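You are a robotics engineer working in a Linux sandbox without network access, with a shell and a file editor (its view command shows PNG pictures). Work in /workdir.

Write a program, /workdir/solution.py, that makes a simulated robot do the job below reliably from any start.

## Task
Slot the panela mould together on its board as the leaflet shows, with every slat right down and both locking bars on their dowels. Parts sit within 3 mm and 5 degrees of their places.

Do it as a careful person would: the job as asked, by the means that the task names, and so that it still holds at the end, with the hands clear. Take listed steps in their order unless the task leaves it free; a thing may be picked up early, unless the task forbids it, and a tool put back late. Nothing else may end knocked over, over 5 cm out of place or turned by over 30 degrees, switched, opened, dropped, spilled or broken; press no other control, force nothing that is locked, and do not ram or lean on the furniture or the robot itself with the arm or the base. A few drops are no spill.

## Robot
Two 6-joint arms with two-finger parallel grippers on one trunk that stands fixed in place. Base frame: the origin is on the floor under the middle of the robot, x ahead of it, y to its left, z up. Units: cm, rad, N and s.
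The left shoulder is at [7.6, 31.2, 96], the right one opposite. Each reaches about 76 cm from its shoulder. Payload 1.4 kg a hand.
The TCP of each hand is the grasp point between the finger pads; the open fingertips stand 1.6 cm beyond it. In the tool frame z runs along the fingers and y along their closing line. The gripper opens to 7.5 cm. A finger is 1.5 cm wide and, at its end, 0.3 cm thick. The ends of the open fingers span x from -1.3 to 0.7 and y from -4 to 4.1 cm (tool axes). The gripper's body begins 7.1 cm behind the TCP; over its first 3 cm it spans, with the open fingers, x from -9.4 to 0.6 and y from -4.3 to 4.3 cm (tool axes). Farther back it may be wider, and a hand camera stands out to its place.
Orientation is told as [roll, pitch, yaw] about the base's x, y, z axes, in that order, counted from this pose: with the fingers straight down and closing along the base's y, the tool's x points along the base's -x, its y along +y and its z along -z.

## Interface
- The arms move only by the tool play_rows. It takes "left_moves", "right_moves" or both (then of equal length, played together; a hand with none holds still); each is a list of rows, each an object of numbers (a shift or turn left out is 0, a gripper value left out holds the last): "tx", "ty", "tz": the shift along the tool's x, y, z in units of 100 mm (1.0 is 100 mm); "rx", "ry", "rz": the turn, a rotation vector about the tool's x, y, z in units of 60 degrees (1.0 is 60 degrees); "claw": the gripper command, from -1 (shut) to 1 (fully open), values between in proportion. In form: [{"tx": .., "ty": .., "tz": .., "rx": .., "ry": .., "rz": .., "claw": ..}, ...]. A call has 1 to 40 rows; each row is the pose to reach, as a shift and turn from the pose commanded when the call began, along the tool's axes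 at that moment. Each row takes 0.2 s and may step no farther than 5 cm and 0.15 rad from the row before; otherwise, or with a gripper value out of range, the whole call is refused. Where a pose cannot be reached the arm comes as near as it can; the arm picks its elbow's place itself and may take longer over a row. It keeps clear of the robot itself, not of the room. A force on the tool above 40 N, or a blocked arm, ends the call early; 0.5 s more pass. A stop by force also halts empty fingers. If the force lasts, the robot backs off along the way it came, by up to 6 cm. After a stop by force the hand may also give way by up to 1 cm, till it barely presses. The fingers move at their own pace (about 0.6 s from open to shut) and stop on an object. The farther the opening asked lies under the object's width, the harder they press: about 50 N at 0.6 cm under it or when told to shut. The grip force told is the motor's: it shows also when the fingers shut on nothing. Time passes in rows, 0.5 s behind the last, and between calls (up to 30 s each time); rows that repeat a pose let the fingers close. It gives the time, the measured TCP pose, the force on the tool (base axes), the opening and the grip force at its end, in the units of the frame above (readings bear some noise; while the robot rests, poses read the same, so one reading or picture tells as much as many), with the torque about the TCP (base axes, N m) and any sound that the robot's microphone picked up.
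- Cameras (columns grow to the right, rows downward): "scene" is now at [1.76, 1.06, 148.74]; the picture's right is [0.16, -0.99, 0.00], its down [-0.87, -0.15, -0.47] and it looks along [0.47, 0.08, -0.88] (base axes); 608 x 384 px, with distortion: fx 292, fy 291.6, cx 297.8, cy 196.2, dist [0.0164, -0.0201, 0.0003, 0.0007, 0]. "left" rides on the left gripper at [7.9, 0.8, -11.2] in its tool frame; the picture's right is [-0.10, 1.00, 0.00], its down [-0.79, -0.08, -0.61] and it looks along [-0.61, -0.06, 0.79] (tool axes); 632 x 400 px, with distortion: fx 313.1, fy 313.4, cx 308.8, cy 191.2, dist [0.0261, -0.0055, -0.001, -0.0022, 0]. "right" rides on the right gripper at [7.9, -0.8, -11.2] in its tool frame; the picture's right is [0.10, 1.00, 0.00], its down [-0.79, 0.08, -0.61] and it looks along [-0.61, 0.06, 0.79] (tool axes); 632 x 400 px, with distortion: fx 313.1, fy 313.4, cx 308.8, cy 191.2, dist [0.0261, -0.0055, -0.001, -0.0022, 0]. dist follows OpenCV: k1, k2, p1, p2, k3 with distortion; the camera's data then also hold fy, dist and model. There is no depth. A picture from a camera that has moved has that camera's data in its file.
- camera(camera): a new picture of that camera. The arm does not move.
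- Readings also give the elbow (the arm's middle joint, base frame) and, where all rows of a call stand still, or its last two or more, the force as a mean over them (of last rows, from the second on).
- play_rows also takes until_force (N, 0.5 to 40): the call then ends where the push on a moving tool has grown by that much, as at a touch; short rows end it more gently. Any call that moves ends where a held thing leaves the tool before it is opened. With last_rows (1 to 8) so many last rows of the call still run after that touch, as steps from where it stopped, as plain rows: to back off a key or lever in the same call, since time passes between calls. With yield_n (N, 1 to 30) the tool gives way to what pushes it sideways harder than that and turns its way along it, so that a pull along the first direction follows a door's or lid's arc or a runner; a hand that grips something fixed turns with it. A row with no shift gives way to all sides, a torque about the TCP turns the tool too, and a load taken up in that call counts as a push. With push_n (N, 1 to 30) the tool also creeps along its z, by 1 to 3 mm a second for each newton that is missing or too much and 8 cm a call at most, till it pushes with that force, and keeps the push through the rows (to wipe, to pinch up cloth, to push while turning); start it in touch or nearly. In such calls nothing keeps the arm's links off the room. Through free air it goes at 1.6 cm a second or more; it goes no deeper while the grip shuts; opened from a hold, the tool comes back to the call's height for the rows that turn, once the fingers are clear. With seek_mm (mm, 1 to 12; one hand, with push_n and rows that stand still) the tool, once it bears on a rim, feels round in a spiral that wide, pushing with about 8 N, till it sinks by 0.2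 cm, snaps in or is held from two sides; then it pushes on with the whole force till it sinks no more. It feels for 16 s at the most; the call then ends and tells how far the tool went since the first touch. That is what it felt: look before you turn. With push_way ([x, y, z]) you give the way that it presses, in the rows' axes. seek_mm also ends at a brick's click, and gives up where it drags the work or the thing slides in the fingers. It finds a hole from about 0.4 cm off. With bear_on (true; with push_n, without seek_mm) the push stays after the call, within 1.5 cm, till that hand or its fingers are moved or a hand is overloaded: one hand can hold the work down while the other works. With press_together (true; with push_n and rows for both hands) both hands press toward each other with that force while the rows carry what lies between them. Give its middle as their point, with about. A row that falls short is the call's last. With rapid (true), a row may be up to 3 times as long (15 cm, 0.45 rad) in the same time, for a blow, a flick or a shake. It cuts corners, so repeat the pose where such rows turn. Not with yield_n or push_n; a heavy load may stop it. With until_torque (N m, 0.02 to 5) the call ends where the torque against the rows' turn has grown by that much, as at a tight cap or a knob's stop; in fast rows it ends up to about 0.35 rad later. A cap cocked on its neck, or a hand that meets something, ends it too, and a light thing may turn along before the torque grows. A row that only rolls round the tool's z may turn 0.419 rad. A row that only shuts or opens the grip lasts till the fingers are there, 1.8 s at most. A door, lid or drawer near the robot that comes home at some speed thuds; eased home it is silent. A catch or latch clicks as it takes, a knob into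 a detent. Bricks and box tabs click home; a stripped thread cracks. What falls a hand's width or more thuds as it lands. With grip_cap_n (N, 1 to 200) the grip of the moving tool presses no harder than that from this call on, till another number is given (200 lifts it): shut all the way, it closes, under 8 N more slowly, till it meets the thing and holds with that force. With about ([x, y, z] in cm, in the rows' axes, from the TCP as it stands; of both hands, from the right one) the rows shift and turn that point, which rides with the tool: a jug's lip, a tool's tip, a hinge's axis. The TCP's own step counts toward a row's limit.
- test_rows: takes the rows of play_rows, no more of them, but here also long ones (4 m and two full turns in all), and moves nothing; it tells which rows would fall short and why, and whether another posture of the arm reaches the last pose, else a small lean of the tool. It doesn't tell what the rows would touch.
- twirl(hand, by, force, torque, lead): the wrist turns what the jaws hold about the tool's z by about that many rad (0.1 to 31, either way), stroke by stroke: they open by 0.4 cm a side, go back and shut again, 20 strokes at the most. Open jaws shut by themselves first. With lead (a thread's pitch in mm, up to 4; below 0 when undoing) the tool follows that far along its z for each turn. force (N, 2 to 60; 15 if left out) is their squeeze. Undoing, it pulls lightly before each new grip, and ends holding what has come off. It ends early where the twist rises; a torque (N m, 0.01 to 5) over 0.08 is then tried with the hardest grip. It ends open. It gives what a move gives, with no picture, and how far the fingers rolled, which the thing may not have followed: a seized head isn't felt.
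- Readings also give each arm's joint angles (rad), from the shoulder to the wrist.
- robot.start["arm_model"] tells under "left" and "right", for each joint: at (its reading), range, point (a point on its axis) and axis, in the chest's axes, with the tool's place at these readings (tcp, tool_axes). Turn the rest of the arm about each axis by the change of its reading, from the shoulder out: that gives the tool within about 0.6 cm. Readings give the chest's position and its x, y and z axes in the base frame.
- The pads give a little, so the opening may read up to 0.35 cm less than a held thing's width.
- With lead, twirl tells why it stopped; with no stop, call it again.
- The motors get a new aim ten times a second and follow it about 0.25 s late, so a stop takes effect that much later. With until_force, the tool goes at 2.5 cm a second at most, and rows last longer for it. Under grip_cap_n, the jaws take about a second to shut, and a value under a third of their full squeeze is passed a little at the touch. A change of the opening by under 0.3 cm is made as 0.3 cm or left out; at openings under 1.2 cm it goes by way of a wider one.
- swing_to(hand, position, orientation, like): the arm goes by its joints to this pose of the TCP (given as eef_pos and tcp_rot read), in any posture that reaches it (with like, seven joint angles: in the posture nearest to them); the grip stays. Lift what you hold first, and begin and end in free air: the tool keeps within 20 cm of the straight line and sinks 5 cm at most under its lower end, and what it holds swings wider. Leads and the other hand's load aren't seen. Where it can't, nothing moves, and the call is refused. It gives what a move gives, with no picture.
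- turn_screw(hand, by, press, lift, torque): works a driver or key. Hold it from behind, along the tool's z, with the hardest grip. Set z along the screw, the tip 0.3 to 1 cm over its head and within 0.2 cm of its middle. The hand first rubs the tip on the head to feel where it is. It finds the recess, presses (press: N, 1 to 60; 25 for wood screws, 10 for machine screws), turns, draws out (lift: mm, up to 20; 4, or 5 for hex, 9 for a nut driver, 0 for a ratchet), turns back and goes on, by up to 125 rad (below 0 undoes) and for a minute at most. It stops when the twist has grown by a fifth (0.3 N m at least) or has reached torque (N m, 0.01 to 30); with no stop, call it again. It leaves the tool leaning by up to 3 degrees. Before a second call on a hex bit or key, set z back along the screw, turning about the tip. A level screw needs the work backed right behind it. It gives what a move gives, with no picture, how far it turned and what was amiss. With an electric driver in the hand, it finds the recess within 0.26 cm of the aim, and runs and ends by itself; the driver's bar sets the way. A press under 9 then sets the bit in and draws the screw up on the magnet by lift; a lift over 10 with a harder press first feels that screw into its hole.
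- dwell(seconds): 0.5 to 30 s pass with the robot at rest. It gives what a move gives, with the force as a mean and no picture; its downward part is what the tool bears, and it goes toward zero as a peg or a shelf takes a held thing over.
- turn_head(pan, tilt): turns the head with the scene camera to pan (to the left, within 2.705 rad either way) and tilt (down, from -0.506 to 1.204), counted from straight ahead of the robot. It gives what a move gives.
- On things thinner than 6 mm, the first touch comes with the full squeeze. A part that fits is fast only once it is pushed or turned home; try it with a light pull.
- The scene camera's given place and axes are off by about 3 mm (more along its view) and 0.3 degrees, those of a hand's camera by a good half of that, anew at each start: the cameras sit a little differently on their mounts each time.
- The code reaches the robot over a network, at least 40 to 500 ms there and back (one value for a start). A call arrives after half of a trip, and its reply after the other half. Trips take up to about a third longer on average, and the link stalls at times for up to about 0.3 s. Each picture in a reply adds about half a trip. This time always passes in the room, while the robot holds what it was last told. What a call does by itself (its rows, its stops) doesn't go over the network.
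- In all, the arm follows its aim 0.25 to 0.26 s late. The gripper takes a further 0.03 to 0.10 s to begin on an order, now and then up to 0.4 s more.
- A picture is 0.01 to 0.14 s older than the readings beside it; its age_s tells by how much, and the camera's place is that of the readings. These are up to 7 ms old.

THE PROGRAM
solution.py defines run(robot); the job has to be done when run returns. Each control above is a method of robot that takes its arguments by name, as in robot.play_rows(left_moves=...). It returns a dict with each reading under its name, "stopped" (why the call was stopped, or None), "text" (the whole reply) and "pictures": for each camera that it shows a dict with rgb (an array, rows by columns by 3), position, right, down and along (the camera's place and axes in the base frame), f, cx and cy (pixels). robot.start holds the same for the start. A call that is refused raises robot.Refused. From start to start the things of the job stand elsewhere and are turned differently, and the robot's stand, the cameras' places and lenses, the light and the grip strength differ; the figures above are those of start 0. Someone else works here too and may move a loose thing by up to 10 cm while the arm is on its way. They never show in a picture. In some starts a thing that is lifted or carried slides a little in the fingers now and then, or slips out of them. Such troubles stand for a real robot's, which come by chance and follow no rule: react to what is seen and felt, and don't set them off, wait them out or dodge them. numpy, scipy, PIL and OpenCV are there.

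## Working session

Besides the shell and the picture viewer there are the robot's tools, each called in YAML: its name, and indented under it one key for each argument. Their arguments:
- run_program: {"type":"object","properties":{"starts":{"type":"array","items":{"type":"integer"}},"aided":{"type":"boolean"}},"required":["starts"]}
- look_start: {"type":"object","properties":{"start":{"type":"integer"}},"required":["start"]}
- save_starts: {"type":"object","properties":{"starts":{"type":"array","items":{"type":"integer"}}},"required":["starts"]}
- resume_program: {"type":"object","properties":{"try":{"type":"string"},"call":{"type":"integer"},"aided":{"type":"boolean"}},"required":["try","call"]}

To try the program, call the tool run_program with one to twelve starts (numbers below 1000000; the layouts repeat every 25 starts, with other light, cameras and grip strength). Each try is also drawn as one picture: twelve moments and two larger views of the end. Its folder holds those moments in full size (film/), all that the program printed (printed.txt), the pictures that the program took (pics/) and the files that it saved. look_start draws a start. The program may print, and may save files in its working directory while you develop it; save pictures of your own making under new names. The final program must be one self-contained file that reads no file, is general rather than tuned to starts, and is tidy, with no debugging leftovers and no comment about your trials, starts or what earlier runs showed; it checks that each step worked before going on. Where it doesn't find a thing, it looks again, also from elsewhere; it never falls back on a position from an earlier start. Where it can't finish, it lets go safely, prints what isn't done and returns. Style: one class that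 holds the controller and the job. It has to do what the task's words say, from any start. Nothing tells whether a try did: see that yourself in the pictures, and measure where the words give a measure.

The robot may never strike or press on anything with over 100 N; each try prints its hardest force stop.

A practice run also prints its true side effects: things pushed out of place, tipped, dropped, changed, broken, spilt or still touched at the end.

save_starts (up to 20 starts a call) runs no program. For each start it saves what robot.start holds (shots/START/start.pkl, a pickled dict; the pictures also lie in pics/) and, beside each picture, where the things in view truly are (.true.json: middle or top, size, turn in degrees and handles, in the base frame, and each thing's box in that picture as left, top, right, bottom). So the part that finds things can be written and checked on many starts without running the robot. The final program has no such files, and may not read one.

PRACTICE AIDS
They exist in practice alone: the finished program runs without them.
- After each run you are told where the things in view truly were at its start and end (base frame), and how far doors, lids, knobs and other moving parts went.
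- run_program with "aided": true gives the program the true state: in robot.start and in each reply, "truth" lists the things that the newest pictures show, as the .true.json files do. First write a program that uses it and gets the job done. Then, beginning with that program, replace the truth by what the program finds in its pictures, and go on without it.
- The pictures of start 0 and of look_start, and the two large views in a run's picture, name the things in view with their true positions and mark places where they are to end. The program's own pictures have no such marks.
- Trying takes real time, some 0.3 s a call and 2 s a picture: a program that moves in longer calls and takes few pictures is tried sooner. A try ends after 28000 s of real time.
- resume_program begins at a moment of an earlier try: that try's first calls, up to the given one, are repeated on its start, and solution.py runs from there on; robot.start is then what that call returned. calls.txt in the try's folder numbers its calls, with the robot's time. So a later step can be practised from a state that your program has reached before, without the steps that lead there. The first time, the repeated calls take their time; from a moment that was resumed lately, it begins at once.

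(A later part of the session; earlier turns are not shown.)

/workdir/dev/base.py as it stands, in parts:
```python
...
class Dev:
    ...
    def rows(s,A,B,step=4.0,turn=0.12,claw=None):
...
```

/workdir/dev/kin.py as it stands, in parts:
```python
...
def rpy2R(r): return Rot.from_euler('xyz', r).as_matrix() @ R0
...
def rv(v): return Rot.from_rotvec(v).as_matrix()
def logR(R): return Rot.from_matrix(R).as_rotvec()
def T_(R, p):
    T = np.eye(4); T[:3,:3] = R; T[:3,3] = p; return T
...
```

View /workdir/pics/a.png

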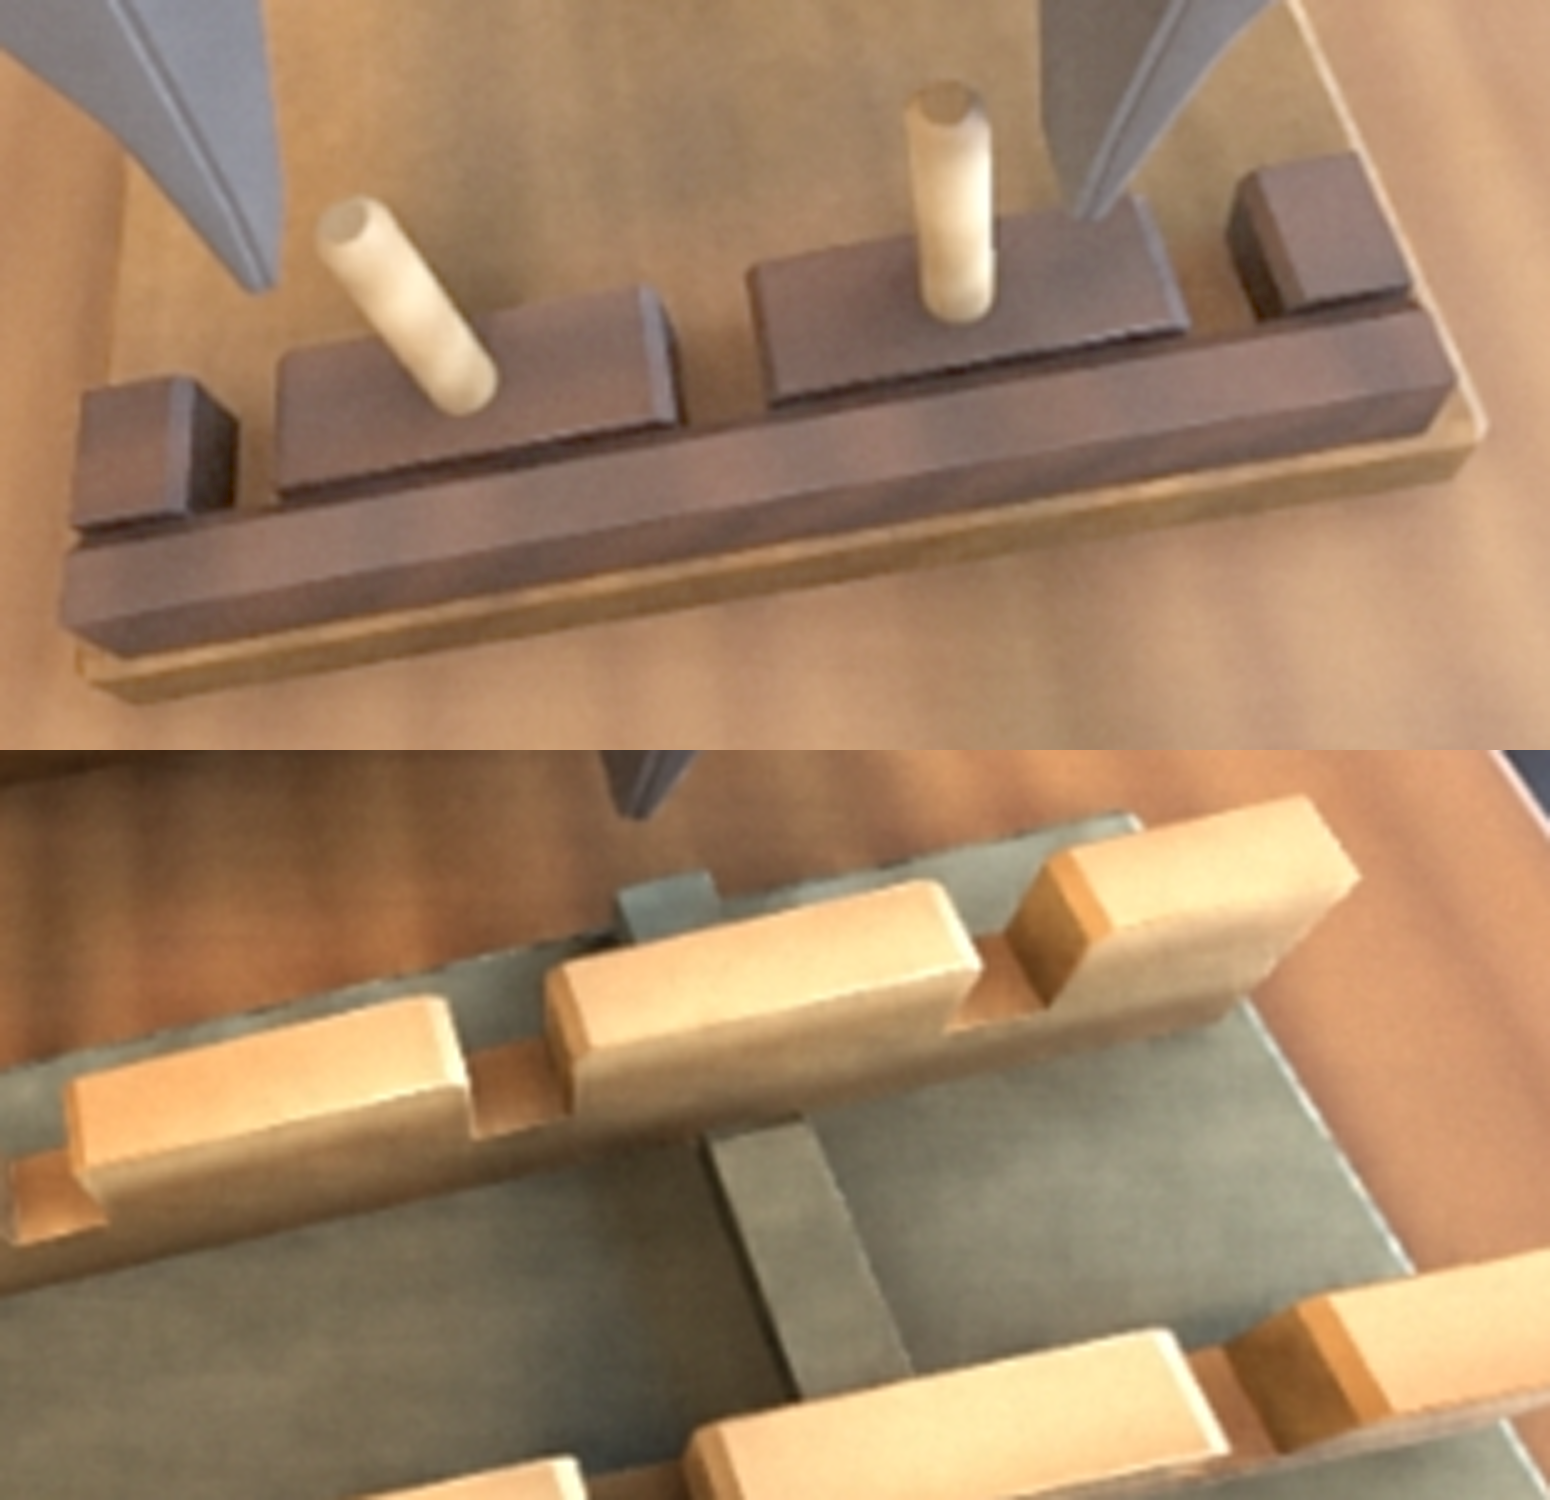

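View /workdir/pics/b.png

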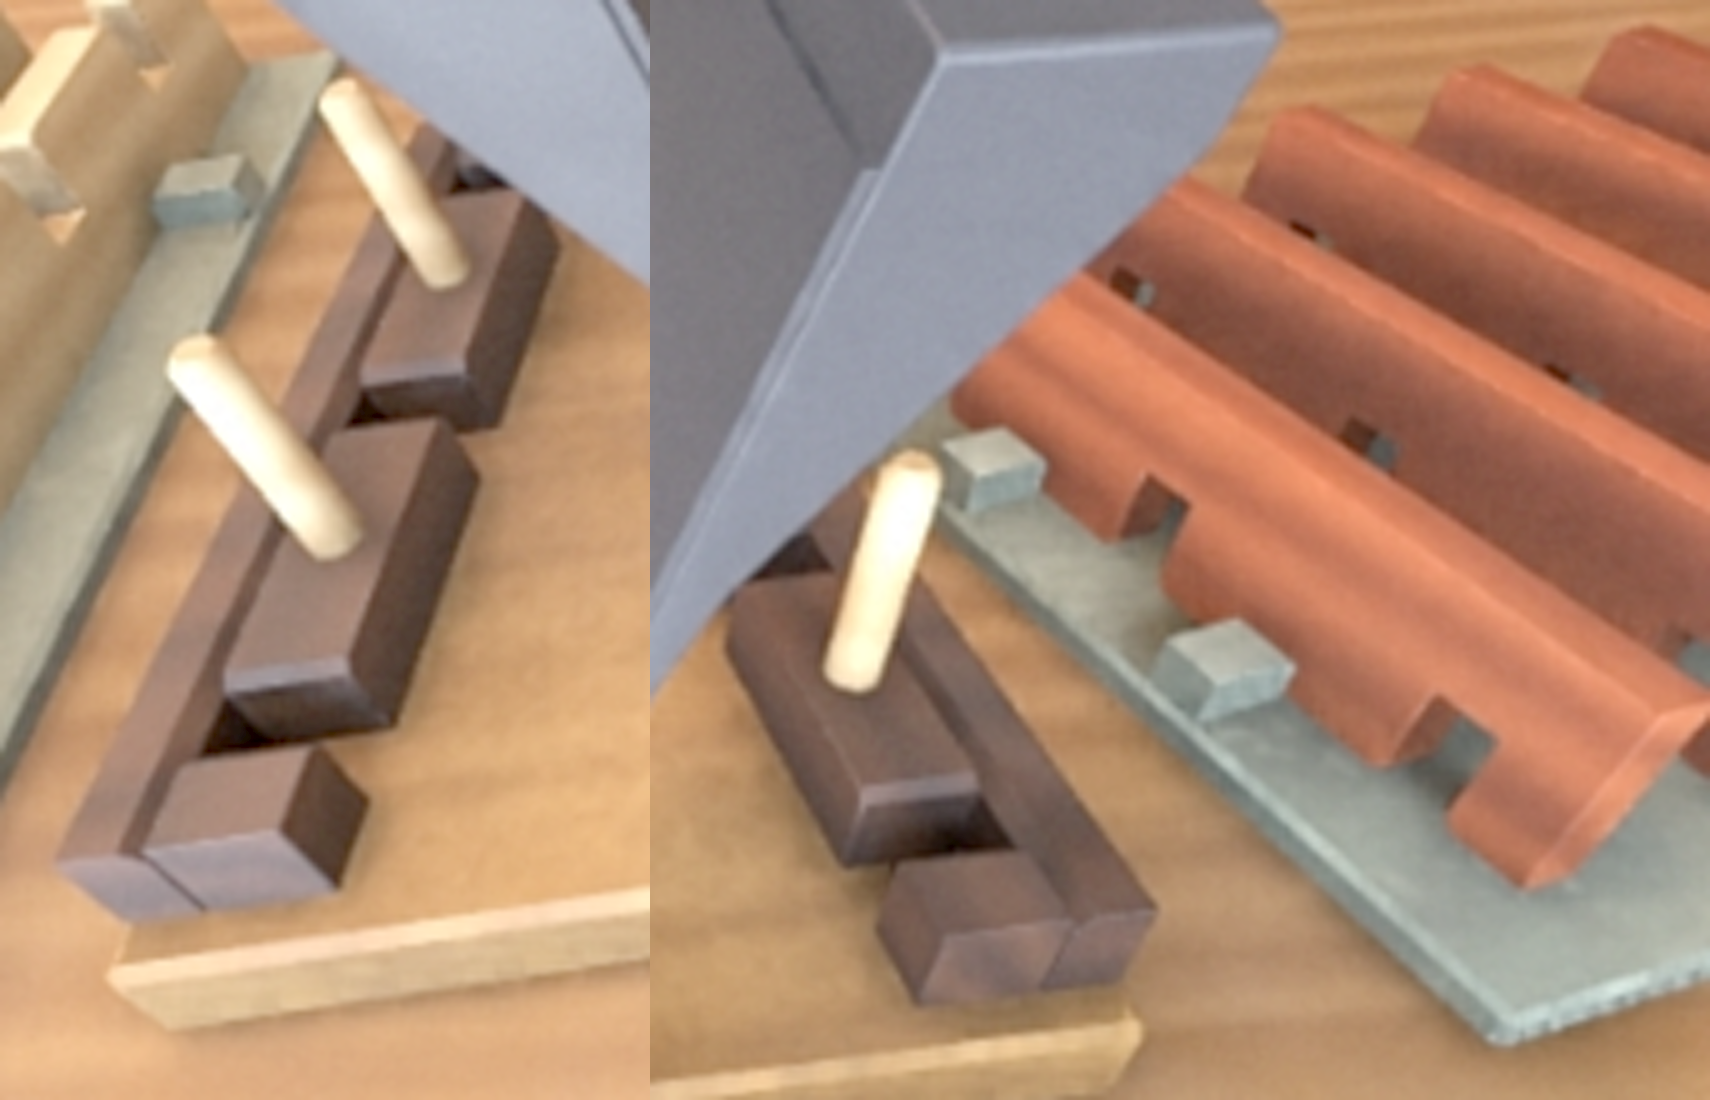

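```bash
cd /workdir/dev; cat > vis0.py <<'EOF'
"""development copy of the shape / edge tools with free dimensions"""
import numpy as np, cv2
from scipy.spatial import ConvexHull
from kin import *
TABLE,PLATE,COMB,DOWEL,LONG,CROSS,BAR,HOLE,RACK,HAND=range(10)
COL=np.log(np.array([[190,125,75],[175,120,65],[85,58,55],[245,220,175],[245,200,135],[190,85,55],[70,125,80],[15,30,22],[135,135,112],[80,80,95]],float)+12)
def solid(v,mat):
    v=np.array(v,float); h=ConvexHull(v); eq=h.equations
    pl=[];idx=[]
    for e in eq:
        for k,p in enumerate(pl):
            if np.abs(p-e).max()<1e-6: idx.append(k); break
        else: idx.append(len(pl)); pl.append(e)
    ed=set()
    for i,nb in enumerate(h.neighbors):
        for k,j in enumerate(nb):
            if idx[i]<idx[j]:
                a,b=sorted(np.delete(h.simplices[i],k)); ed.add((a,b,idx[i],idx[j]))
    return dict(v=v,pl=np.array(pl),ed=np.array(sorted(ed)),mat=mat)
def box(x0,x1,y0,y1,z0,z1,mat): return solid([(x,y,z) for x in(x0,x1) for y in(y0,y1) for z in(z0,z1)],mat)
def tooth(a0,a1,z0,z1,c0,c1):
    s=np.sign(z1-z0); p=[(a0,z0),(a1,z0)]
    p+=[(a0,z1-s*c0),(a0+c0,z1)] if c0 else [(a0,z1)]
    p+=[(a1,z1-s*c1),(a1-c1,z1)] if c1 else [(a1,z1)]
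    return p
def ring(x,y,z,r,n=12): return [(x+r*np.cos(a),y+r*np.sin(a),z) for a in np.arange(n)*2*np.pi/n]
G=dict(ph=1.5,ch=3.3,sh=3.3,c0=12.1,c1=14.1,s1=15.1,cw=8.3,lp=6.0,gw=1.15,cc=0.2,sc=0.25,dx=13.1,dy=3.0,dr=0.4,dt=0.25,dc=0.3,
       cp=5.0,nw=1.15,nd=2.0,nc=0.2,xw=1.15,xd=2.0,xc=0.2,hr=0.48,hy=3.0,xlp=6.0,
       rh=0.8,lrx=7.5,lrw=0.6,rl=1.9,xrx=3.0,xrw=0.6,rg=0.6,brx=5.5,brw=0.5,brl=1.3,brh=1.9)
def board(g):
    S=[box(-15.3,15.3,-9,9,0,g['ph'],PLATE)]
    h=g['gw']/2; lp=g['lp']; c=g['cc']
    for s in(-1,1):
        for a0,a1,k0,k1 in((-g['cw'],-lp-h,0,c),(-lp+h,-h,c,c),(h,lp-h,c,c),(lp+h,g['cw'],c,0)):
            S.append(solid([(s*x,y,z) for x in(g['c0'],g['c1']) for y,z in tooth(a0,a1,g['ph'],g['ch'],k0,k1)],COMB))
        S.append(solid([(s*x,y,z) for y in(-g['cw'],g['cw']) for x,z in tooth(g['c1'],g['s1'],g['ph'],g['sh'],g['sc'],0)],COMB))
        for y in(-g['dy'],g['dy']):
            S.append(solid(ring(s*g['dx'],y,g['ch'],g['dr'])+ring(s*g['dx'],y,7.9-g['dc'],g['dr'])+ring(s*g['dx'],y,7.9,g['dt']),DOWEL))
    return S
def slat(L,at,w,d,c,up,mat):
    z=up*(2-d); S=[box(-L/2,L/2,-.5,.5,-up*2,z,mat)]
    lo=[-L/2]+[a+w/2 for a in at]; hi=[a-w/2 for a in at]+[L/2]
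    for i,(a,b) in enumerate(zip(lo,hi)):
        S.append(solid([(x,y,zz) for y in(-.5,.5) for x,zz in tooth(a,b,z,up*2,c*(i>0),c*(i<len(at)))],mat))
    return S
def long_(g): return slat(28,np.arange(-2,3)*g['cp'],g['nw'],g['nd'],g['nc'],1,LONG)
def cross(g): return slat(16.4,np.arange(-1,2)*g['xlp'],g['xw'],g['xd'],g['xc'],-1,CROSS)
def bar(g): return [box(-7.8,7.8,-.9,.9,-.7,.7,BAR)]+[solid(ring(x,0,0.6,g['hr'])+ring(x,0,0.705,g['hr']),HOLE) for x in(-g['hy'],g['hy'])]
def rack(g,long):
    L=14.5 if long else 10; S=[box(-L,L,-11.5,11.5,0,g['rh'],RACK)]
    at=[-9,-4.5,0] if long else [-9,-4.5,0,4.5,9]
    lo=[at[0]-g['rl']]+[a+g['rg'] for a in at]; hi=[a-g['rg'] for a in at]+[at[-1]+g['rl']]
    x,w=(g['lrx'],g['lrw']) if long else (g['xrx'],g['xrw'])
    for s in(-1,1):
        for a,b in zip(lo,hi): S.append(box(s*x-w,s*x+w,a,b,g['rh'],1.8,RACK))
        if long:
            for y in(4.5,9): S.append(box(s*g['brx']-g['brw'],s*g['brx']+g['brw'],y-g['brl'],y+g['brl'],g['rh'],1.6,RACK))
    return S
def shapes(g): return dict(board=board(g),long=long_(g),cross=cross(g),bar=bar(g),lrack=rack(g,1),xrack=rack(g,0))
def planar(x,y,z,yaw): return T_(rv([0,0,yaw]),[x,y,z])
def truth_bodies(things):
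    out=[]
    for t in things:
        k={'mould board':'board','long slat':'long','cross slat':'cross','locking bar':'bar','long slat rack':'lrack','cross slat rack':'xrack'}[t['name']]
        x,y,z=t['centre']; w=np.radians(t['yaw'])
        if 'rack' in k: w=(w+np.pi)%np.pi-np.pi/2
        if k in('board','lrack','xrack'): z=t['foot_top_z'][0]
        out.append((k,planar(x,y,z,w)))
    return out
class View:
    def __init__(s,p):
        s.K=np.array([[p['f'],0,p['cx']],[0,p['fy'],p['cy']],[0,0,1]])
        s.rgb=cv2.undistort(np.ascontiguousarray(p['rgb']),s.K,np.array(p['dist'],float))
        s.lin=cv2.GaussianBlur(s.rgb.astype(np.float32),(0,0),0.7)+12
        U,_,V=np.linalg.svd(np.array([p['right'],p['down'],p['along']]).T)
        s.T=T_(U@V,p['position']); s.h,s.w=s.rgb.shape[:2]
    def proj(s,P):
        return P[...,:2]/np.maximum(P[...,2:],0.5)*[s.K[0,0],s.K[1,1]]+s.K[:2,2]
    def rays(s,uv): return np.c_[(uv-s.K[:2,2])/[s.K[0,0],s.K[1,1]],np.ones(len(uv))]
def cast(view,items,uv):
    """items: (solid, T cam<-body)."""
    r=view.rays(uv); t=np.full(len(uv),1e9); mat=np.zeros(len(uv),int); nrm=np.zeros((len(uv),3)); who=np.full(len(uv),-1)
    for k,(S,T) in enumerate(items):
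        v=S['v']@T[:3,:3].T+T[:3,3]
        if v[:,2].max()<0.5: continue
        if v[:,2].min()>0.5:
            p=view.proj(v); lo=p.min(0)-1;hi=p.max(0)+1
            i=np.nonzero((uv[:,0]>lo[0])&(uv[:,0]<hi[0])&(uv[:,1]>lo[1])&(uv[:,1]<hi[1]))[0]
        else: i=np.arange(len(uv))
        if not len(i): continue
        n=S['pl'][:,:3]@T[:3,:3].T; d=n@T[:3,3]-S['pl'][:,3]
        den=r[i]@n.T; tt=d/np.where(np.abs(den)<1e-12,1e-12,den)
        ent=np.where(den<0,tt,-1e9); f=ent.argmax(1); t0=ent.max(1); t1=np.where(den>=0,tt,1e9).min(1)
        ok=(t0<t1)&(t0>0)&(t0<t[i]); j=i[ok]; t[j]=t0[ok]; mat[j]=S['mat']; nrm[j]=n[f[ok]]; who[j]=k
    return t,mat,nrm,who
def samples(view,bodies,SH,Tc,block=None,gap=4.0,side=1.5):
    Ti=np.linalg.inv(Tc); items=[];meta=[];rows=[]
    for b,(k,T) in enumerate(bodies):
        for si,S in enumerate(SH[k]):
            M=Ti@T; items.append((S,M)); meta.append(b)
            v=S['v']@M[:3,:3].T+M[:3,3]; n=S['pl'][:,:3]@M[:3,:3].T
            for a,c,f,g in S['ed']:
                if n[f]@v[a]>0 and n[g]@v[a]>0: continue
                if n[f]@n[g]>0.8 and (n[f]@v[a])*(n[g]@v[a])>0: continue
                if max(v[a,2],v[c,2])<2: continue
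                m=int(min(150,np.linalg.norm(view.proj(v[a])-view.proj(v[c]))/gap+0.5))
                for u in (np.arange(m)+.5)/max(m,1): rows.append((b,si,a,c,u,*(v[a]+u*(v[c]-v[a])),*(v[c]-v[a])))
    R=np.array(rows); P=R[:,5:8]; uv=view.proj(P)
    ok=(P[:,2]>2)&(uv[:,0]>6)&(uv[:,0]<view.w-7)&(uv[:,1]>6)&(uv[:,1]<view.h-7)
    R=R[ok];P=P[ok];uv=uv[ok]
    if block is not None:
        ok=block[uv[:,1].astype(int),uv[:,0].astype(int)]==0; R=R[ok];P=P[ok];uv=uv[ok]
    tg=view.proj(P+1e-4*R[:,8:11])-uv; tg/=np.linalg.norm(tg,axis=1)[:,None]; nn=np.c_[-tg[:,1],tg[:,0]]
    N=len(uv); t,mat,nrm,who=cast(view,items,np.vstack([uv+o*nn for o in(0,.05,-.05,side,-side)]))
    up=Ti[:3,2]; nrm[who<0]=up
    mat=mat.reshape(5,N);nrm=nrm.reshape(5,N,3)
    vis=t[:N]>P[:,2]-0.03
    col=COL[mat]+(-0.45*(1-np.clip(nrm@up,0,1)))[...,None]
    d=col[1]-col[2]
    clean=(np.abs(col[1]-col[3]).max(1)<0.02)&(np.abs(col[2]-col[4]).max(1)<0.02)
    ok=vis&(np.abs(d).max(1)>0.1)
    return dict(R=R[ok],P=P[ok],uv=uv[ok],n=nn[ok],d=d[ok],same=(mat[1]==mat[2])[ok],clean=clean[ok],m=mat[1:3].T[ok])
def profiles(view,E,r,step=0.5,log=True):
    t=np.arange(-r-1,r+1+1e-6,step); xy=(E['uv'][:,None]+E['n'][:,None]*t[None,:,None]).astype(np.float32)
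    p=cv2.remap(view.lin,xy[...,0],xy[...,1],cv2.INTER_CUBIC,borderMode=cv2.BORDER_REPLICATE)
    p=np.log(np.maximum(p,5)) if log else p/p.mean(1,keepdims=True)
    k=int(round(1/step)); g=(p[:,2*k:]-p[:,:-2*k])/2
    d=E['d']; d=d-0.5*d.mean(1,keepdims=True); d=d/np.linalg.norm(d,axis=1)[:,None]
    return t[k:-k],np.einsum('ntc,nc->nt',g,d)
def draw(view,E,s=2,rot=True,good=None):
    im=cv2.resize(view.rgb[:,:,::-1],None,fx=s,fy=s,interpolation=cv2.INTER_CUBIC)
    for i,(u,v) in enumerate(E['uv']):
        c=(255,255,0) if good is None or good[i] else (255,0,255)
        cv2.circle(im,(int(((u+.5)*s-.5)*16),int(((v+.5)*s-.5)*16)),12,c,-1,cv2.LINE_AA,4)
    return im[::-1,::-1].copy() if rot else im
def jac(view,E,piv):
    P=E['P']; f=np.array([view.K[0,0],view.K[1,1]]); a=E['n']*f/P[:,2:]
    g=np.c_[a,-(a*P[:,:2]).sum(1)/P[:,2]]
    return np.c_[g,np.cross(P-piv,g)]
def moved(Tc,x,piv):
    R=rv(x[3:]); return Tc@np.linalg.inv(T_(R,piv-R@piv+x[:3]))
def coarse(view,E,sig,piv,r=40,n=4000,rng=np.random.default_rng(0)):
    from scipy.ndimage import gaussian_filter1d as gf
    k=~E['same']; E={a:b[k] for a,b in E.items()}
    t,s=profiles(view,E,r,1.0); s=np.tanh(np.maximum(s,0)/0.06); J=jac(view,E,piv); i=np.arange(len(s))
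    X=rng.normal(size=(n,6))*sig
    for bl,keep in((5,200),(4,100),(3,60),(2.5,40),(2,30),(1.5,20),(1,10),(.7,1)):
        S=gf(s,bl,axis=1)-gf(s,12,axis=1); S[:,[0,-1]]=0
        sc=S[i,np.clip(np.rint(X@J.T+r).astype(int),0,2*r)].sum(1)-0.5*((X/sig)**2).sum(1)
        X=X[np.argsort(-sc)[:keep]]
        if keep==1: break
        C=np.linalg.inv(J.T@J/len(J)/(bl*.35)**2+np.diag(1/(sig*.5)**2))
        X=np.vstack([X,np.repeat(X,1500//keep,0)+rng.multivariate_normal(np.zeros(6),C,1500//keep*keep)])
    return X[0],sc.max()
def match(view,E,r):
    t,s=profiles(view,E,r,0.5,log=r>3)
    pk=(s[:,1:-1]>=s[:,:-2])&(s[:,1:-1]>s[:,2:]); w=np.where(pk,s[:,1:-1],0)*np.exp(-.5*(t[1:-1]/(r*.6))**2)
    j=w.argmax(1)+1; i=np.arange(len(s)); a,b,c=s[i,j-1],s[i,j],s[i,j+1]
    off=t[j]+0.5*np.clip(0.5*(a-c)/np.minimum(a-2*b+c,-1e-9),-.5,.5)
    return off,np.where(w.max(1)>0,np.clip((b-0.015)/0.06,0,1),0)
def refine(view,bodies,SH,Tc,block,sig,piv,rs=(6,4,3,2.5,2.5)):
    for r in rs:
        E=samples(view,bodies,SH,Tc,block); off,w=match(view,E,r); J=jac(view,E,piv); x=np.zeros(6); w=w*np.where(E['same'],.3,1)*np.where(E['clean'],1,.3)
        for _ in range(6):
            W=w/(1+((off-J@x)/(r/4))**2); x=np.linalg.solve(J.T@(J*W[:,None])+np.diag(1/sig**2),J.T@(W*off))
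        Tc=moved(Tc,x,piv)
    return Tc,E,(w>0.05)&(np.abs(off-J@x)<1)
EOF
cat > fit1.py <<'EOF'
from vis0 import *
import pickle,time
start,log=pickle.load(open('../runs/003_start0/log.pkl','rb'))
bodies=truth_bodies(start['truth']); SH=shapes(G)
def blk(c):
    m=np.zeros((400,632),np.uint8)
    if c=='left': pts=[(150,0),(130,15),(72,98),(115,170),(205,225),(240,265),(252,255),(233,115),(322,110),(322,68),(395,66),(395,240),(408,250),(440,200),(552,100),(482,15),(482,0)]
    else: pts=[(170,0),(168,15),(98,100),(205,205),(240,252),(254,240),(254,68),(332,66),(334,108),(418,116),(400,255),(410,268),(455,225),(545,165),(592,95),(540,15),(520,0)]
    cv2.fillPoly(m,[np.array(pts)],1); return cv2.dilate(m[::-1,::-1].copy(),np.ones((7,7)))
out=[];ims=[]
for n,(tag,c,r) in enumerate(log):
    if c=='scene' or tag=='leaflet': continue
    v=View(r['pictures'][c]); B=blk(c); piv=np.array([0,0,14.]); sig=np.array([.7,.7,.7,.05,.05,.05]); Tc=v.T; t0=time.time()
    for k in(1,.5):
        E=samples(v,bodies,SH,Tc,B); x,sc=coarse(v,E,sig*k,piv); Tc=moved(Tc,x,piv)
    Tc,E,good=refine(v,bodies,SH,Tc,B,sig,piv)
    Tr=T_(rpy2R(r[c+'_tcp_rot']),r[c+'_eef_pos']); Tt=Tc@np.linalg.inv(v.T)@Tr
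    print(n,c,round(sc),len(good),round(good.mean(),2),'tcp err',np.round(Tt[:3,3]-Tr[:3,3],2),np.round(np.degrees(logR(Tt[:3,:3]@Tr[:3,:3].T)),1),round(time.time()-t0,1))
    out.append((n,c,Tc)); ims.append(draw(v,E,1.5,good=good))
pickle.dump(out,open('cams1.pkl','wb'))
cv2.imwrite('../pics/a.png',np.vstack([np.hstack([ims[1],ims[4]]),np.hstack([ims[6],ims[8]]),np.hstack([ims[10],ims[11]])]))
EOF
python3 fit1.py
```

```text
Traceback (most recent call last):
  File "/workdir/dev/fit1.py", line 17, in <module>
    Tr=T_(rpy2R(r[c+'_tcp_rot']),r[c+'_eef_pos']); Tt=Tc@np.linalg.inv(v.T)@Tr
                ~^^^^^^^^^^^^^^
KeyError: 'left_tcp_rot'
```

View /workdir/pics/a.png

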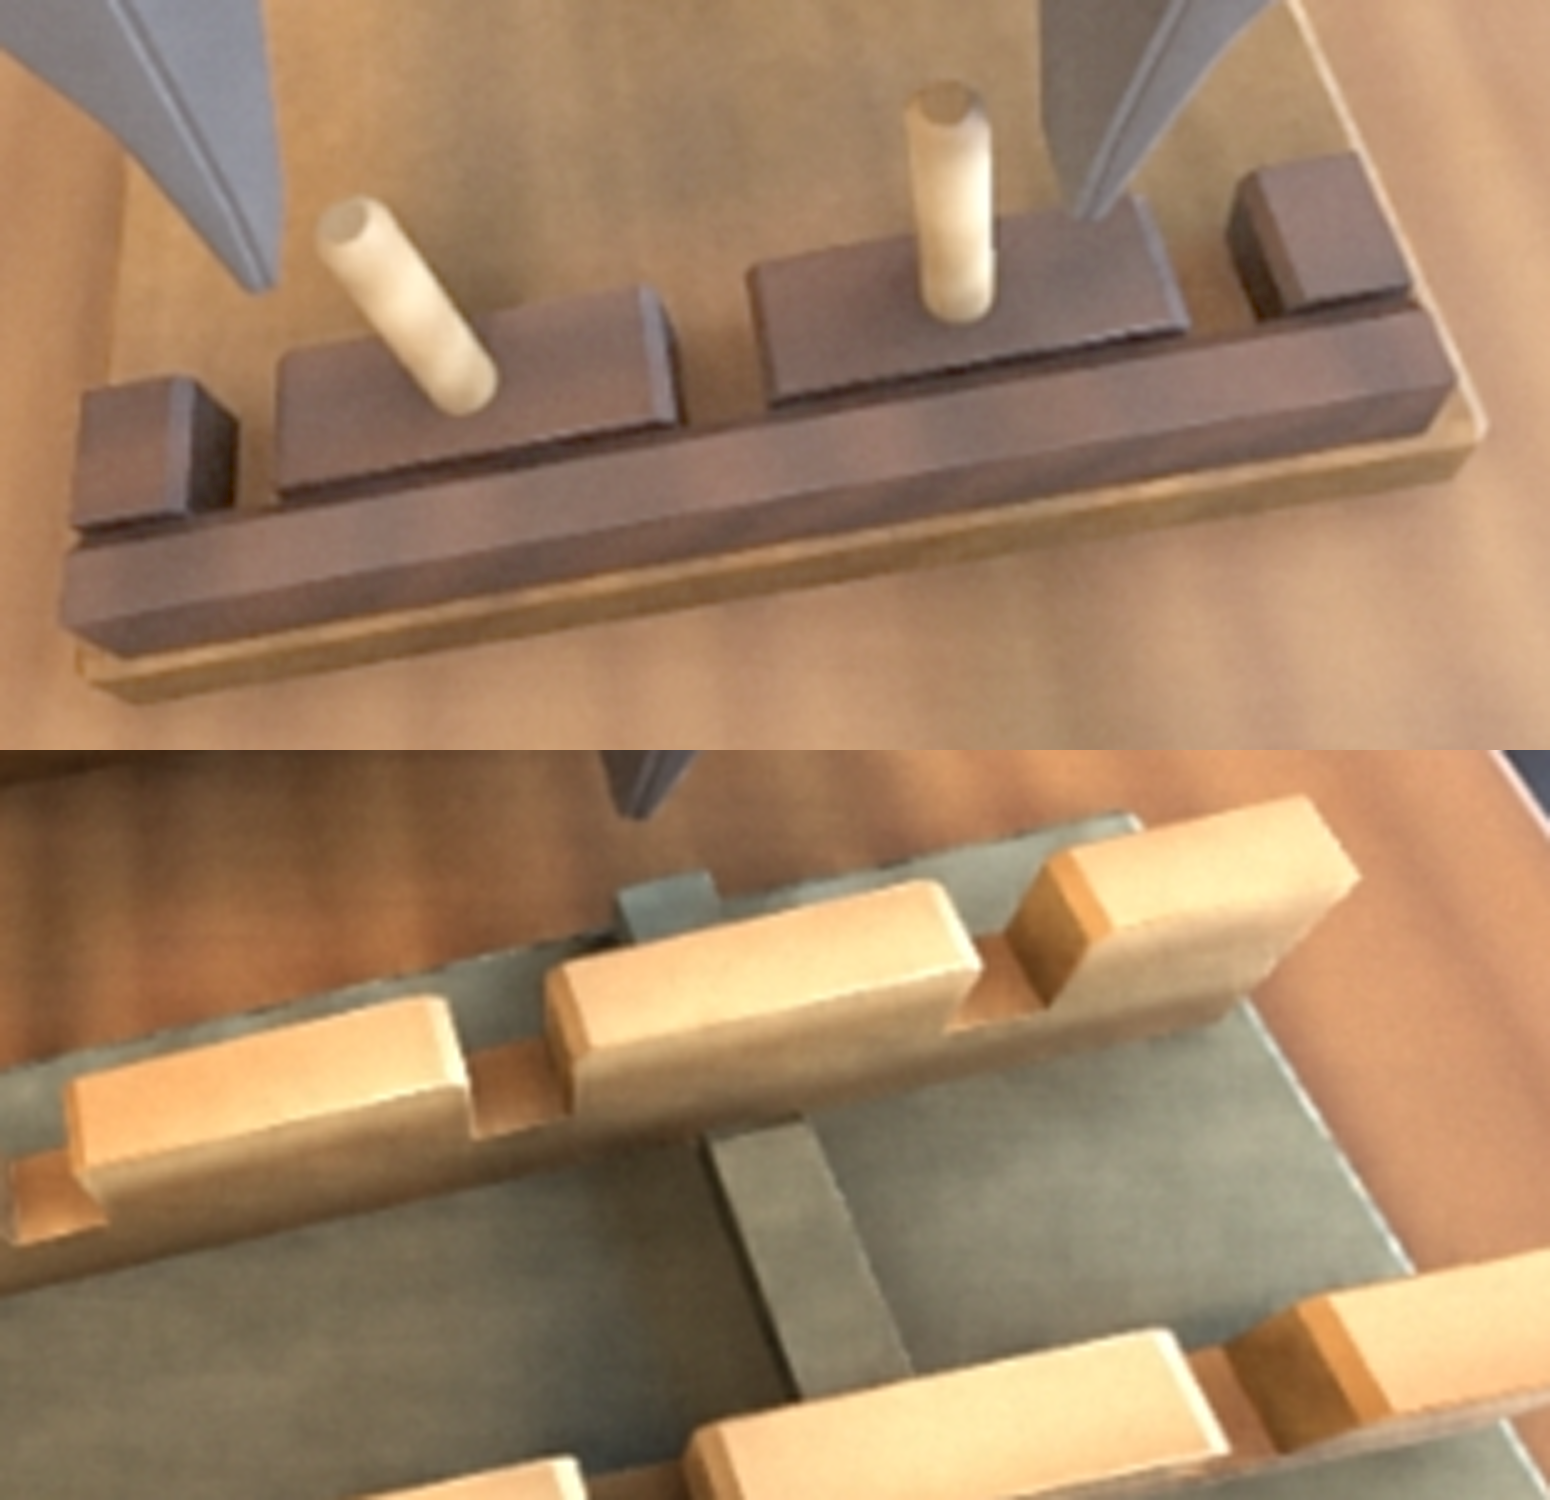

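```bash
cd /workdir/dev; python3 - <<'EOF'
import re
s=open('fit1.py').read()
s=s.replace("Tr=T_(rpy2R(r[c+'_tcp_rot']),r[c+'_eef_pos']);","Tr=v.T@np.linalg.inv(View(start['pictures'][c]).T)@T_(rpy2R(start[c+'_tcp_rot']),start[c+'_eef_pos']);")
s=s.replace("out=[];ims=[]","out=[];ims=[]; print(log[0][2].keys(), log[0][2]['text'])")
open('fit1.py','w').write(s)
EOF
python3 fit1.py
```

```text
dict_keys(['stopped', 'text', 'taken', 'truth', 'pictures']) taken
0 left 351 1563 0.54 tcp err [ 0.03 -0.18  0.38] [2.8 1.3 0.8] 0.8
1 left 392 1589 0.5 tcp err [ 0.12 -0.5   0.31] [2.3 2.2 0.7] 0.9
2 left 367 1680 0.5 tcp err [-0.15 -0.21  0.27] [3.2 1.1 0.7] 0.8
3 left 408 1714 0.52 tcp err [ 0.02 -0.4   0.31] [3.1 0.8 0.3] 1.0
4 left 438 1697 0.54 tcp err [-0.22 -0.11  0.38] [3.1 0.8 1.5] 1.1
5 left 390 1392 0.5 tcp err [-0.06 -0.01  0.4 ] [3.1 0.7 1.3] 0.9
6 left 194 855 0.56 tcp err [ 0.12 -0.24 -0.09] [4.6 1.6 0.4] 1.0
7 left 119 496 0.49 tcp err [0.36 0.1  0.1 ] [3.7 2.1 0.4] 0.9
8 left 278 1624 0.43 tcp err [ 0.16  0.28 -0.04] [ 3.5 -1.1  0.9] 1.0
9 left 253 1389 0.48 tcp err [ 0.07 -0.07  0.2 ] [3.7 0.3 1.2] 0.9
13 right 315 1204 0.5 tcp err [0.19 0.81 0.06] [-1.9 -2.6  2.3] 0.7
14 right 264 955 0.65 tcp err [-0.05  0.72  0.41] [-0.6 -2.5  2.7] 0.6
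15 right 292 1004 0.62 tcp err [-0.2   1.03  0.24] [-0.9 -3.7  2.4] 0.7
16 right 267 850 0.66 tcp err [0.39 1.36 1.16] [ 0.3 -6.1  2.2] 0.7
```

View /workdir/pics/a.png

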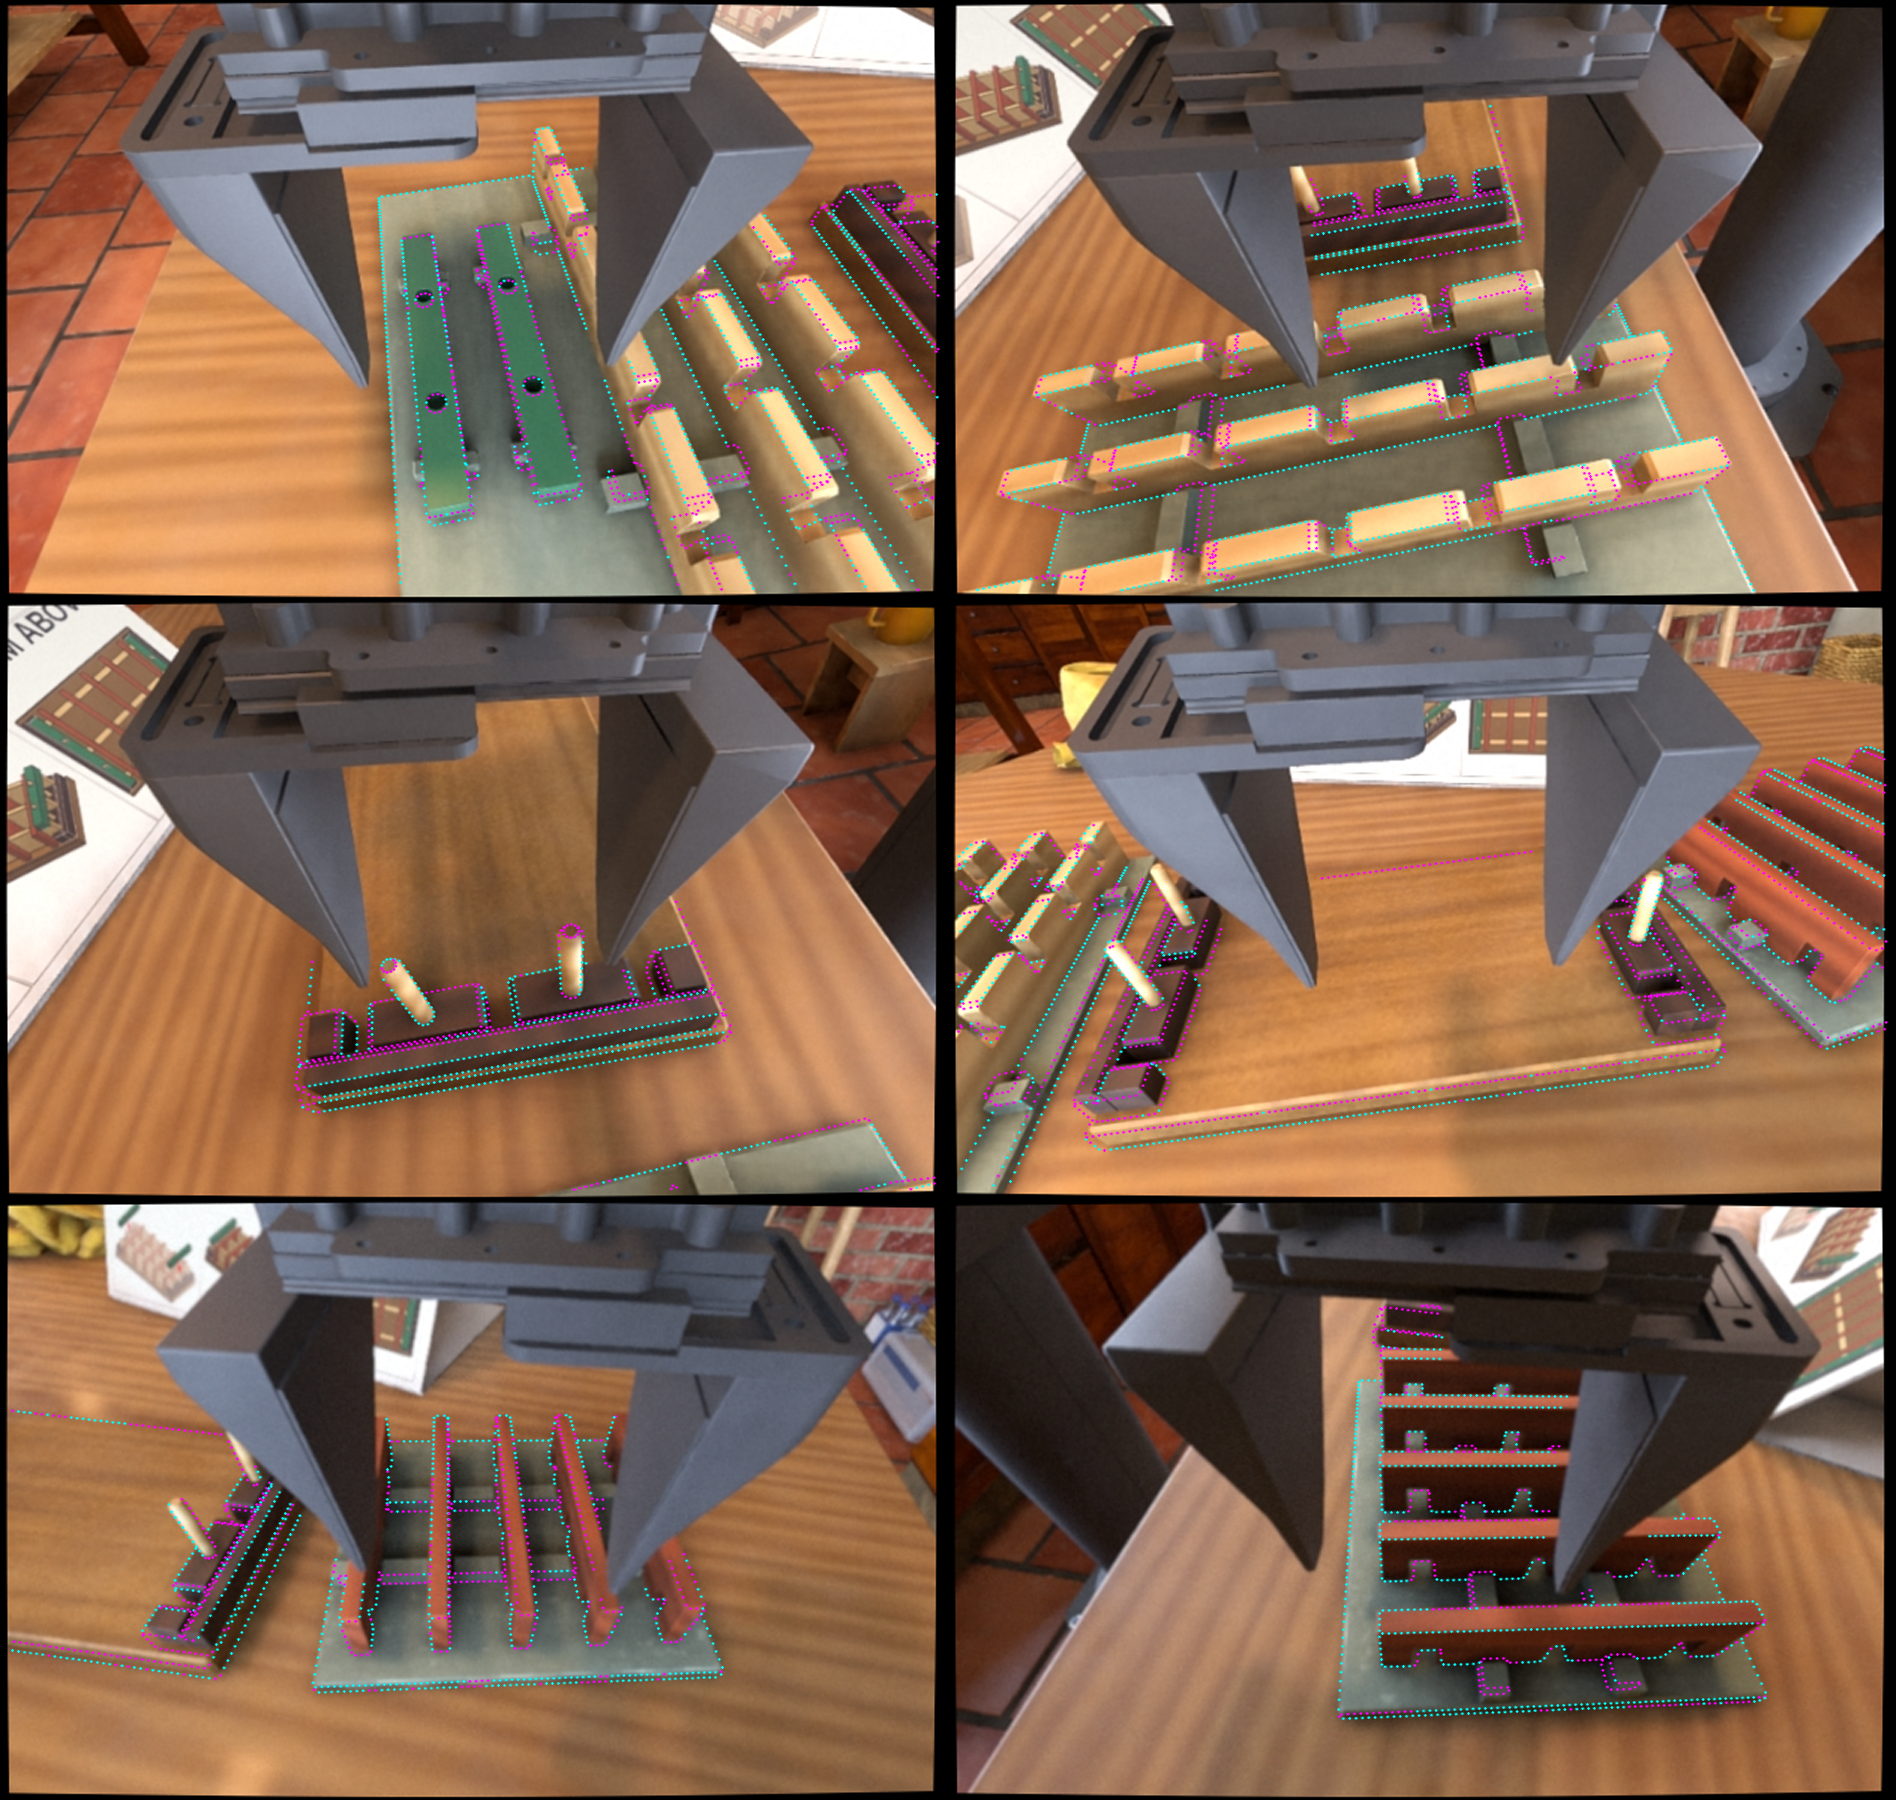

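```bash
cd /workdir/dev; cat > bundle.py <<'EOF'
from vis0 import *
import pickle,sys
def blk(c):
    m=np.zeros((400,632),np.uint8)
    if c=='left': pts=[(150,0),(130,15),(72,98),(115,170),(205,225),(240,265),(252,255),(233,115),(322,110),(322,68),(395,66),(395,240),(408,250),(440,200),(552,100),(482,15),(482,0)]
    else: pts=[(170,0),(168,15),(98,100),(205,205),(240,252),(254,240),(254,68),(332,66),(334,108),(418,116),(400,255),(410,268),(455,225),(545,165),(592,95),(540,15),(520,0)]
    cv2.fillPoly(m,[np.array(pts)],1); m[:12]=m[-12:]=1; m[:,:14]=m[:,-14:]=1; return cv2.dilate(m[::-1,::-1].copy(),np.ones((7,7)))
def bundle(views,cams,blocks,bodies,g,rs=(7,6,5,4,3,3,2.5,2.5,2,2)):
    keys=list(g); nb=len(bodies); nv=len(views); K=len(keys); n=K+3*nb+6*nv; piv=np.array([0,0,14.])
    for r in rs:
        SH=shapes(g); dS=[shapes({**g,k:g[k]+0.01}) for k in keys]; data=[]
        for vi,v in enumerate(views):
            E=samples(v,bodies,SH,cams[vi],blocks[vi],gap=3); off,w=match(v,E,r); Jc=jac(v,E,piv); J=np.zeros((len(off),n)); J[:,K+3*nb+6*vi:][:,:6]=Jc
            w=w*np.where(E['same'],.3,1)*np.where(E['clean'],1,.15)
            Ti=np.linalg.inv(cams[vi]); R=E['R']
            for b,(k,T) in enumerate(bodies):
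                i=np.nonzero(R[:,0]==b)[0]
                if not len(i): continue
                M=Ti@T; gb=Jc[i,:3]@M[:3,:3]; pb=(E['P'][i]-M[:3,3])@M[:3,:3]
                J[i,K+3*b:K+3*b+3]=np.c_[gb[:,:2],np.cross(pb,gb)[:,2]]
                o=np.cumsum([0]+[len(S['v']) for S in SH[k]]); V=np.vstack([S['v'] for S in SH[k]]); a=o[R[i,1].astype(int)]+R[i,2].astype(int); c=o[R[i,1].astype(int)]+R[i,3].astype(int); u=R[i,4:5]
                for j in range(K):
                    D=(np.vstack([S['v'] for S in dS[j][k]])-V)/0.01; J[i,j]=((D[a]*(1-u)+D[c]*u)*gb).sum(1)
            data.append((J,off,w))
        J,off,w=[np.concatenate(x) for x in zip(*data)]
        pri=np.diag(1/np.r_[np.full(K,.2),np.tile([.03,.03,.003],nb),np.tile([1,1,1,.1,.1,.1],nv)]**2); x=np.zeros(n)
        for _ in range(6):
            W=w/(1+((off-J@x)/(r/4))**2); H=J.T@(J*W[:,None])+pri; x=np.linalg.solve(H,J.T@(W*off))
        g={k:g[k]+x[j] for j,k in enumerate(keys)}
        bodies=[(k,T@planar(x[K+3*b],x[K+3*b+1],0,x[K+3*b+2])) for b,(k,T) in enumerate(bodies)]
        cams=[moved(cams[i],x[K+3*nb+6*i:][:6],piv) for i in range(nv)]
        print(r,round(np.mean((np.abs(off-J@x)<.7)&(w>0)),3),end='; ')
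    sd=np.sqrt(np.diag(np.linalg.inv(H)))
    print(); print(', '.join(f'{k}={g[k]:.2f}({sd[j]:.2f})' for j,k in enumerate(keys)))
    return cams,bodies,g
if __name__=='__main__':
    start,log=pickle.load(open('../runs/003_start0/log.pkl','rb')); C=pickle.load(open('cams1.pkl','rb'))
    views=[View(log[n][2]['pictures'][c]) for n,c,_ in C]; g=dict(G,cp=5.4,lrx=8.2,c0=12.0,ch=3.5,sh=3.5,ph=1.4)
    cams,bodies,g=bundle(views,[c[2] for c in C],[blk(c[1]) for c in C],truth_bodies(start['truth']),g)
    pickle.dump((cams,bodies,g),open('b1.pkl','wb'))
    ims=[]
    for i,(x0,y0) in((6,(180,190)),(8,(60,160)),(8,(330,130)),(1,(200,130))):
        E=samples(views[i],bodies,shapes(g),cams[i],blk(C[i][1]),gap=3); ims.append(draw(views[i],E,3)[y0*3:y0*3+620,x0*3:x0*3+900])
    cv2.imwrite('../pics/a.png',np.vstack([np.hstack(ims[:2]),np.hstack(ims[2:])]))
EOF
time python3 bundle.py
```

```text
7 0.541; 6 0.573; 5 0.579; 4 0.586; 3 0.625; 3 0.634; 2.5 0.648; 2.5 0.648; 2 0.647; 2 0.647; 
ph=1.81(0.01), ch=3.56(0.01), sh=3.56(0.01), c0=12.27(0.01), c1=14.07(0.01), s1=15.27(0.01), cw=8.16(0.01), lp=6.16(0.01), gw=1.19(0.02), cc=0.06(0.03), sc=0.34(0.01), dx=13.18(0.01), dy=3.10(0.01), dr=0.38(0.00), dt=0.31(0.01), dc=0.41(0.11), cp=5.40(0.00), nw=1.11(0.01), nd=2.05(0.01), nc=0.19(0.01), xw=1.23(0.02), xd=2.13(0.02), xc=0.15(0.03), hr=0.46(0.01), hy=3.12(0.01), xlp=6.21(0.01), rh=0.71(0.01), lrx=8.18(0.01), lrw=0.69(0.01), rl=2.51(0.01), xrx=3.10(0.02), xrw=0.69(0.02), rg=0.82(0.01), brx=5.58(0.04), brw=0.52(0.04), brl=1.49(0.03), brh=1.90(0.20)
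real	0m25.591s
user	0m26.593s
sys	0m0.337s
```

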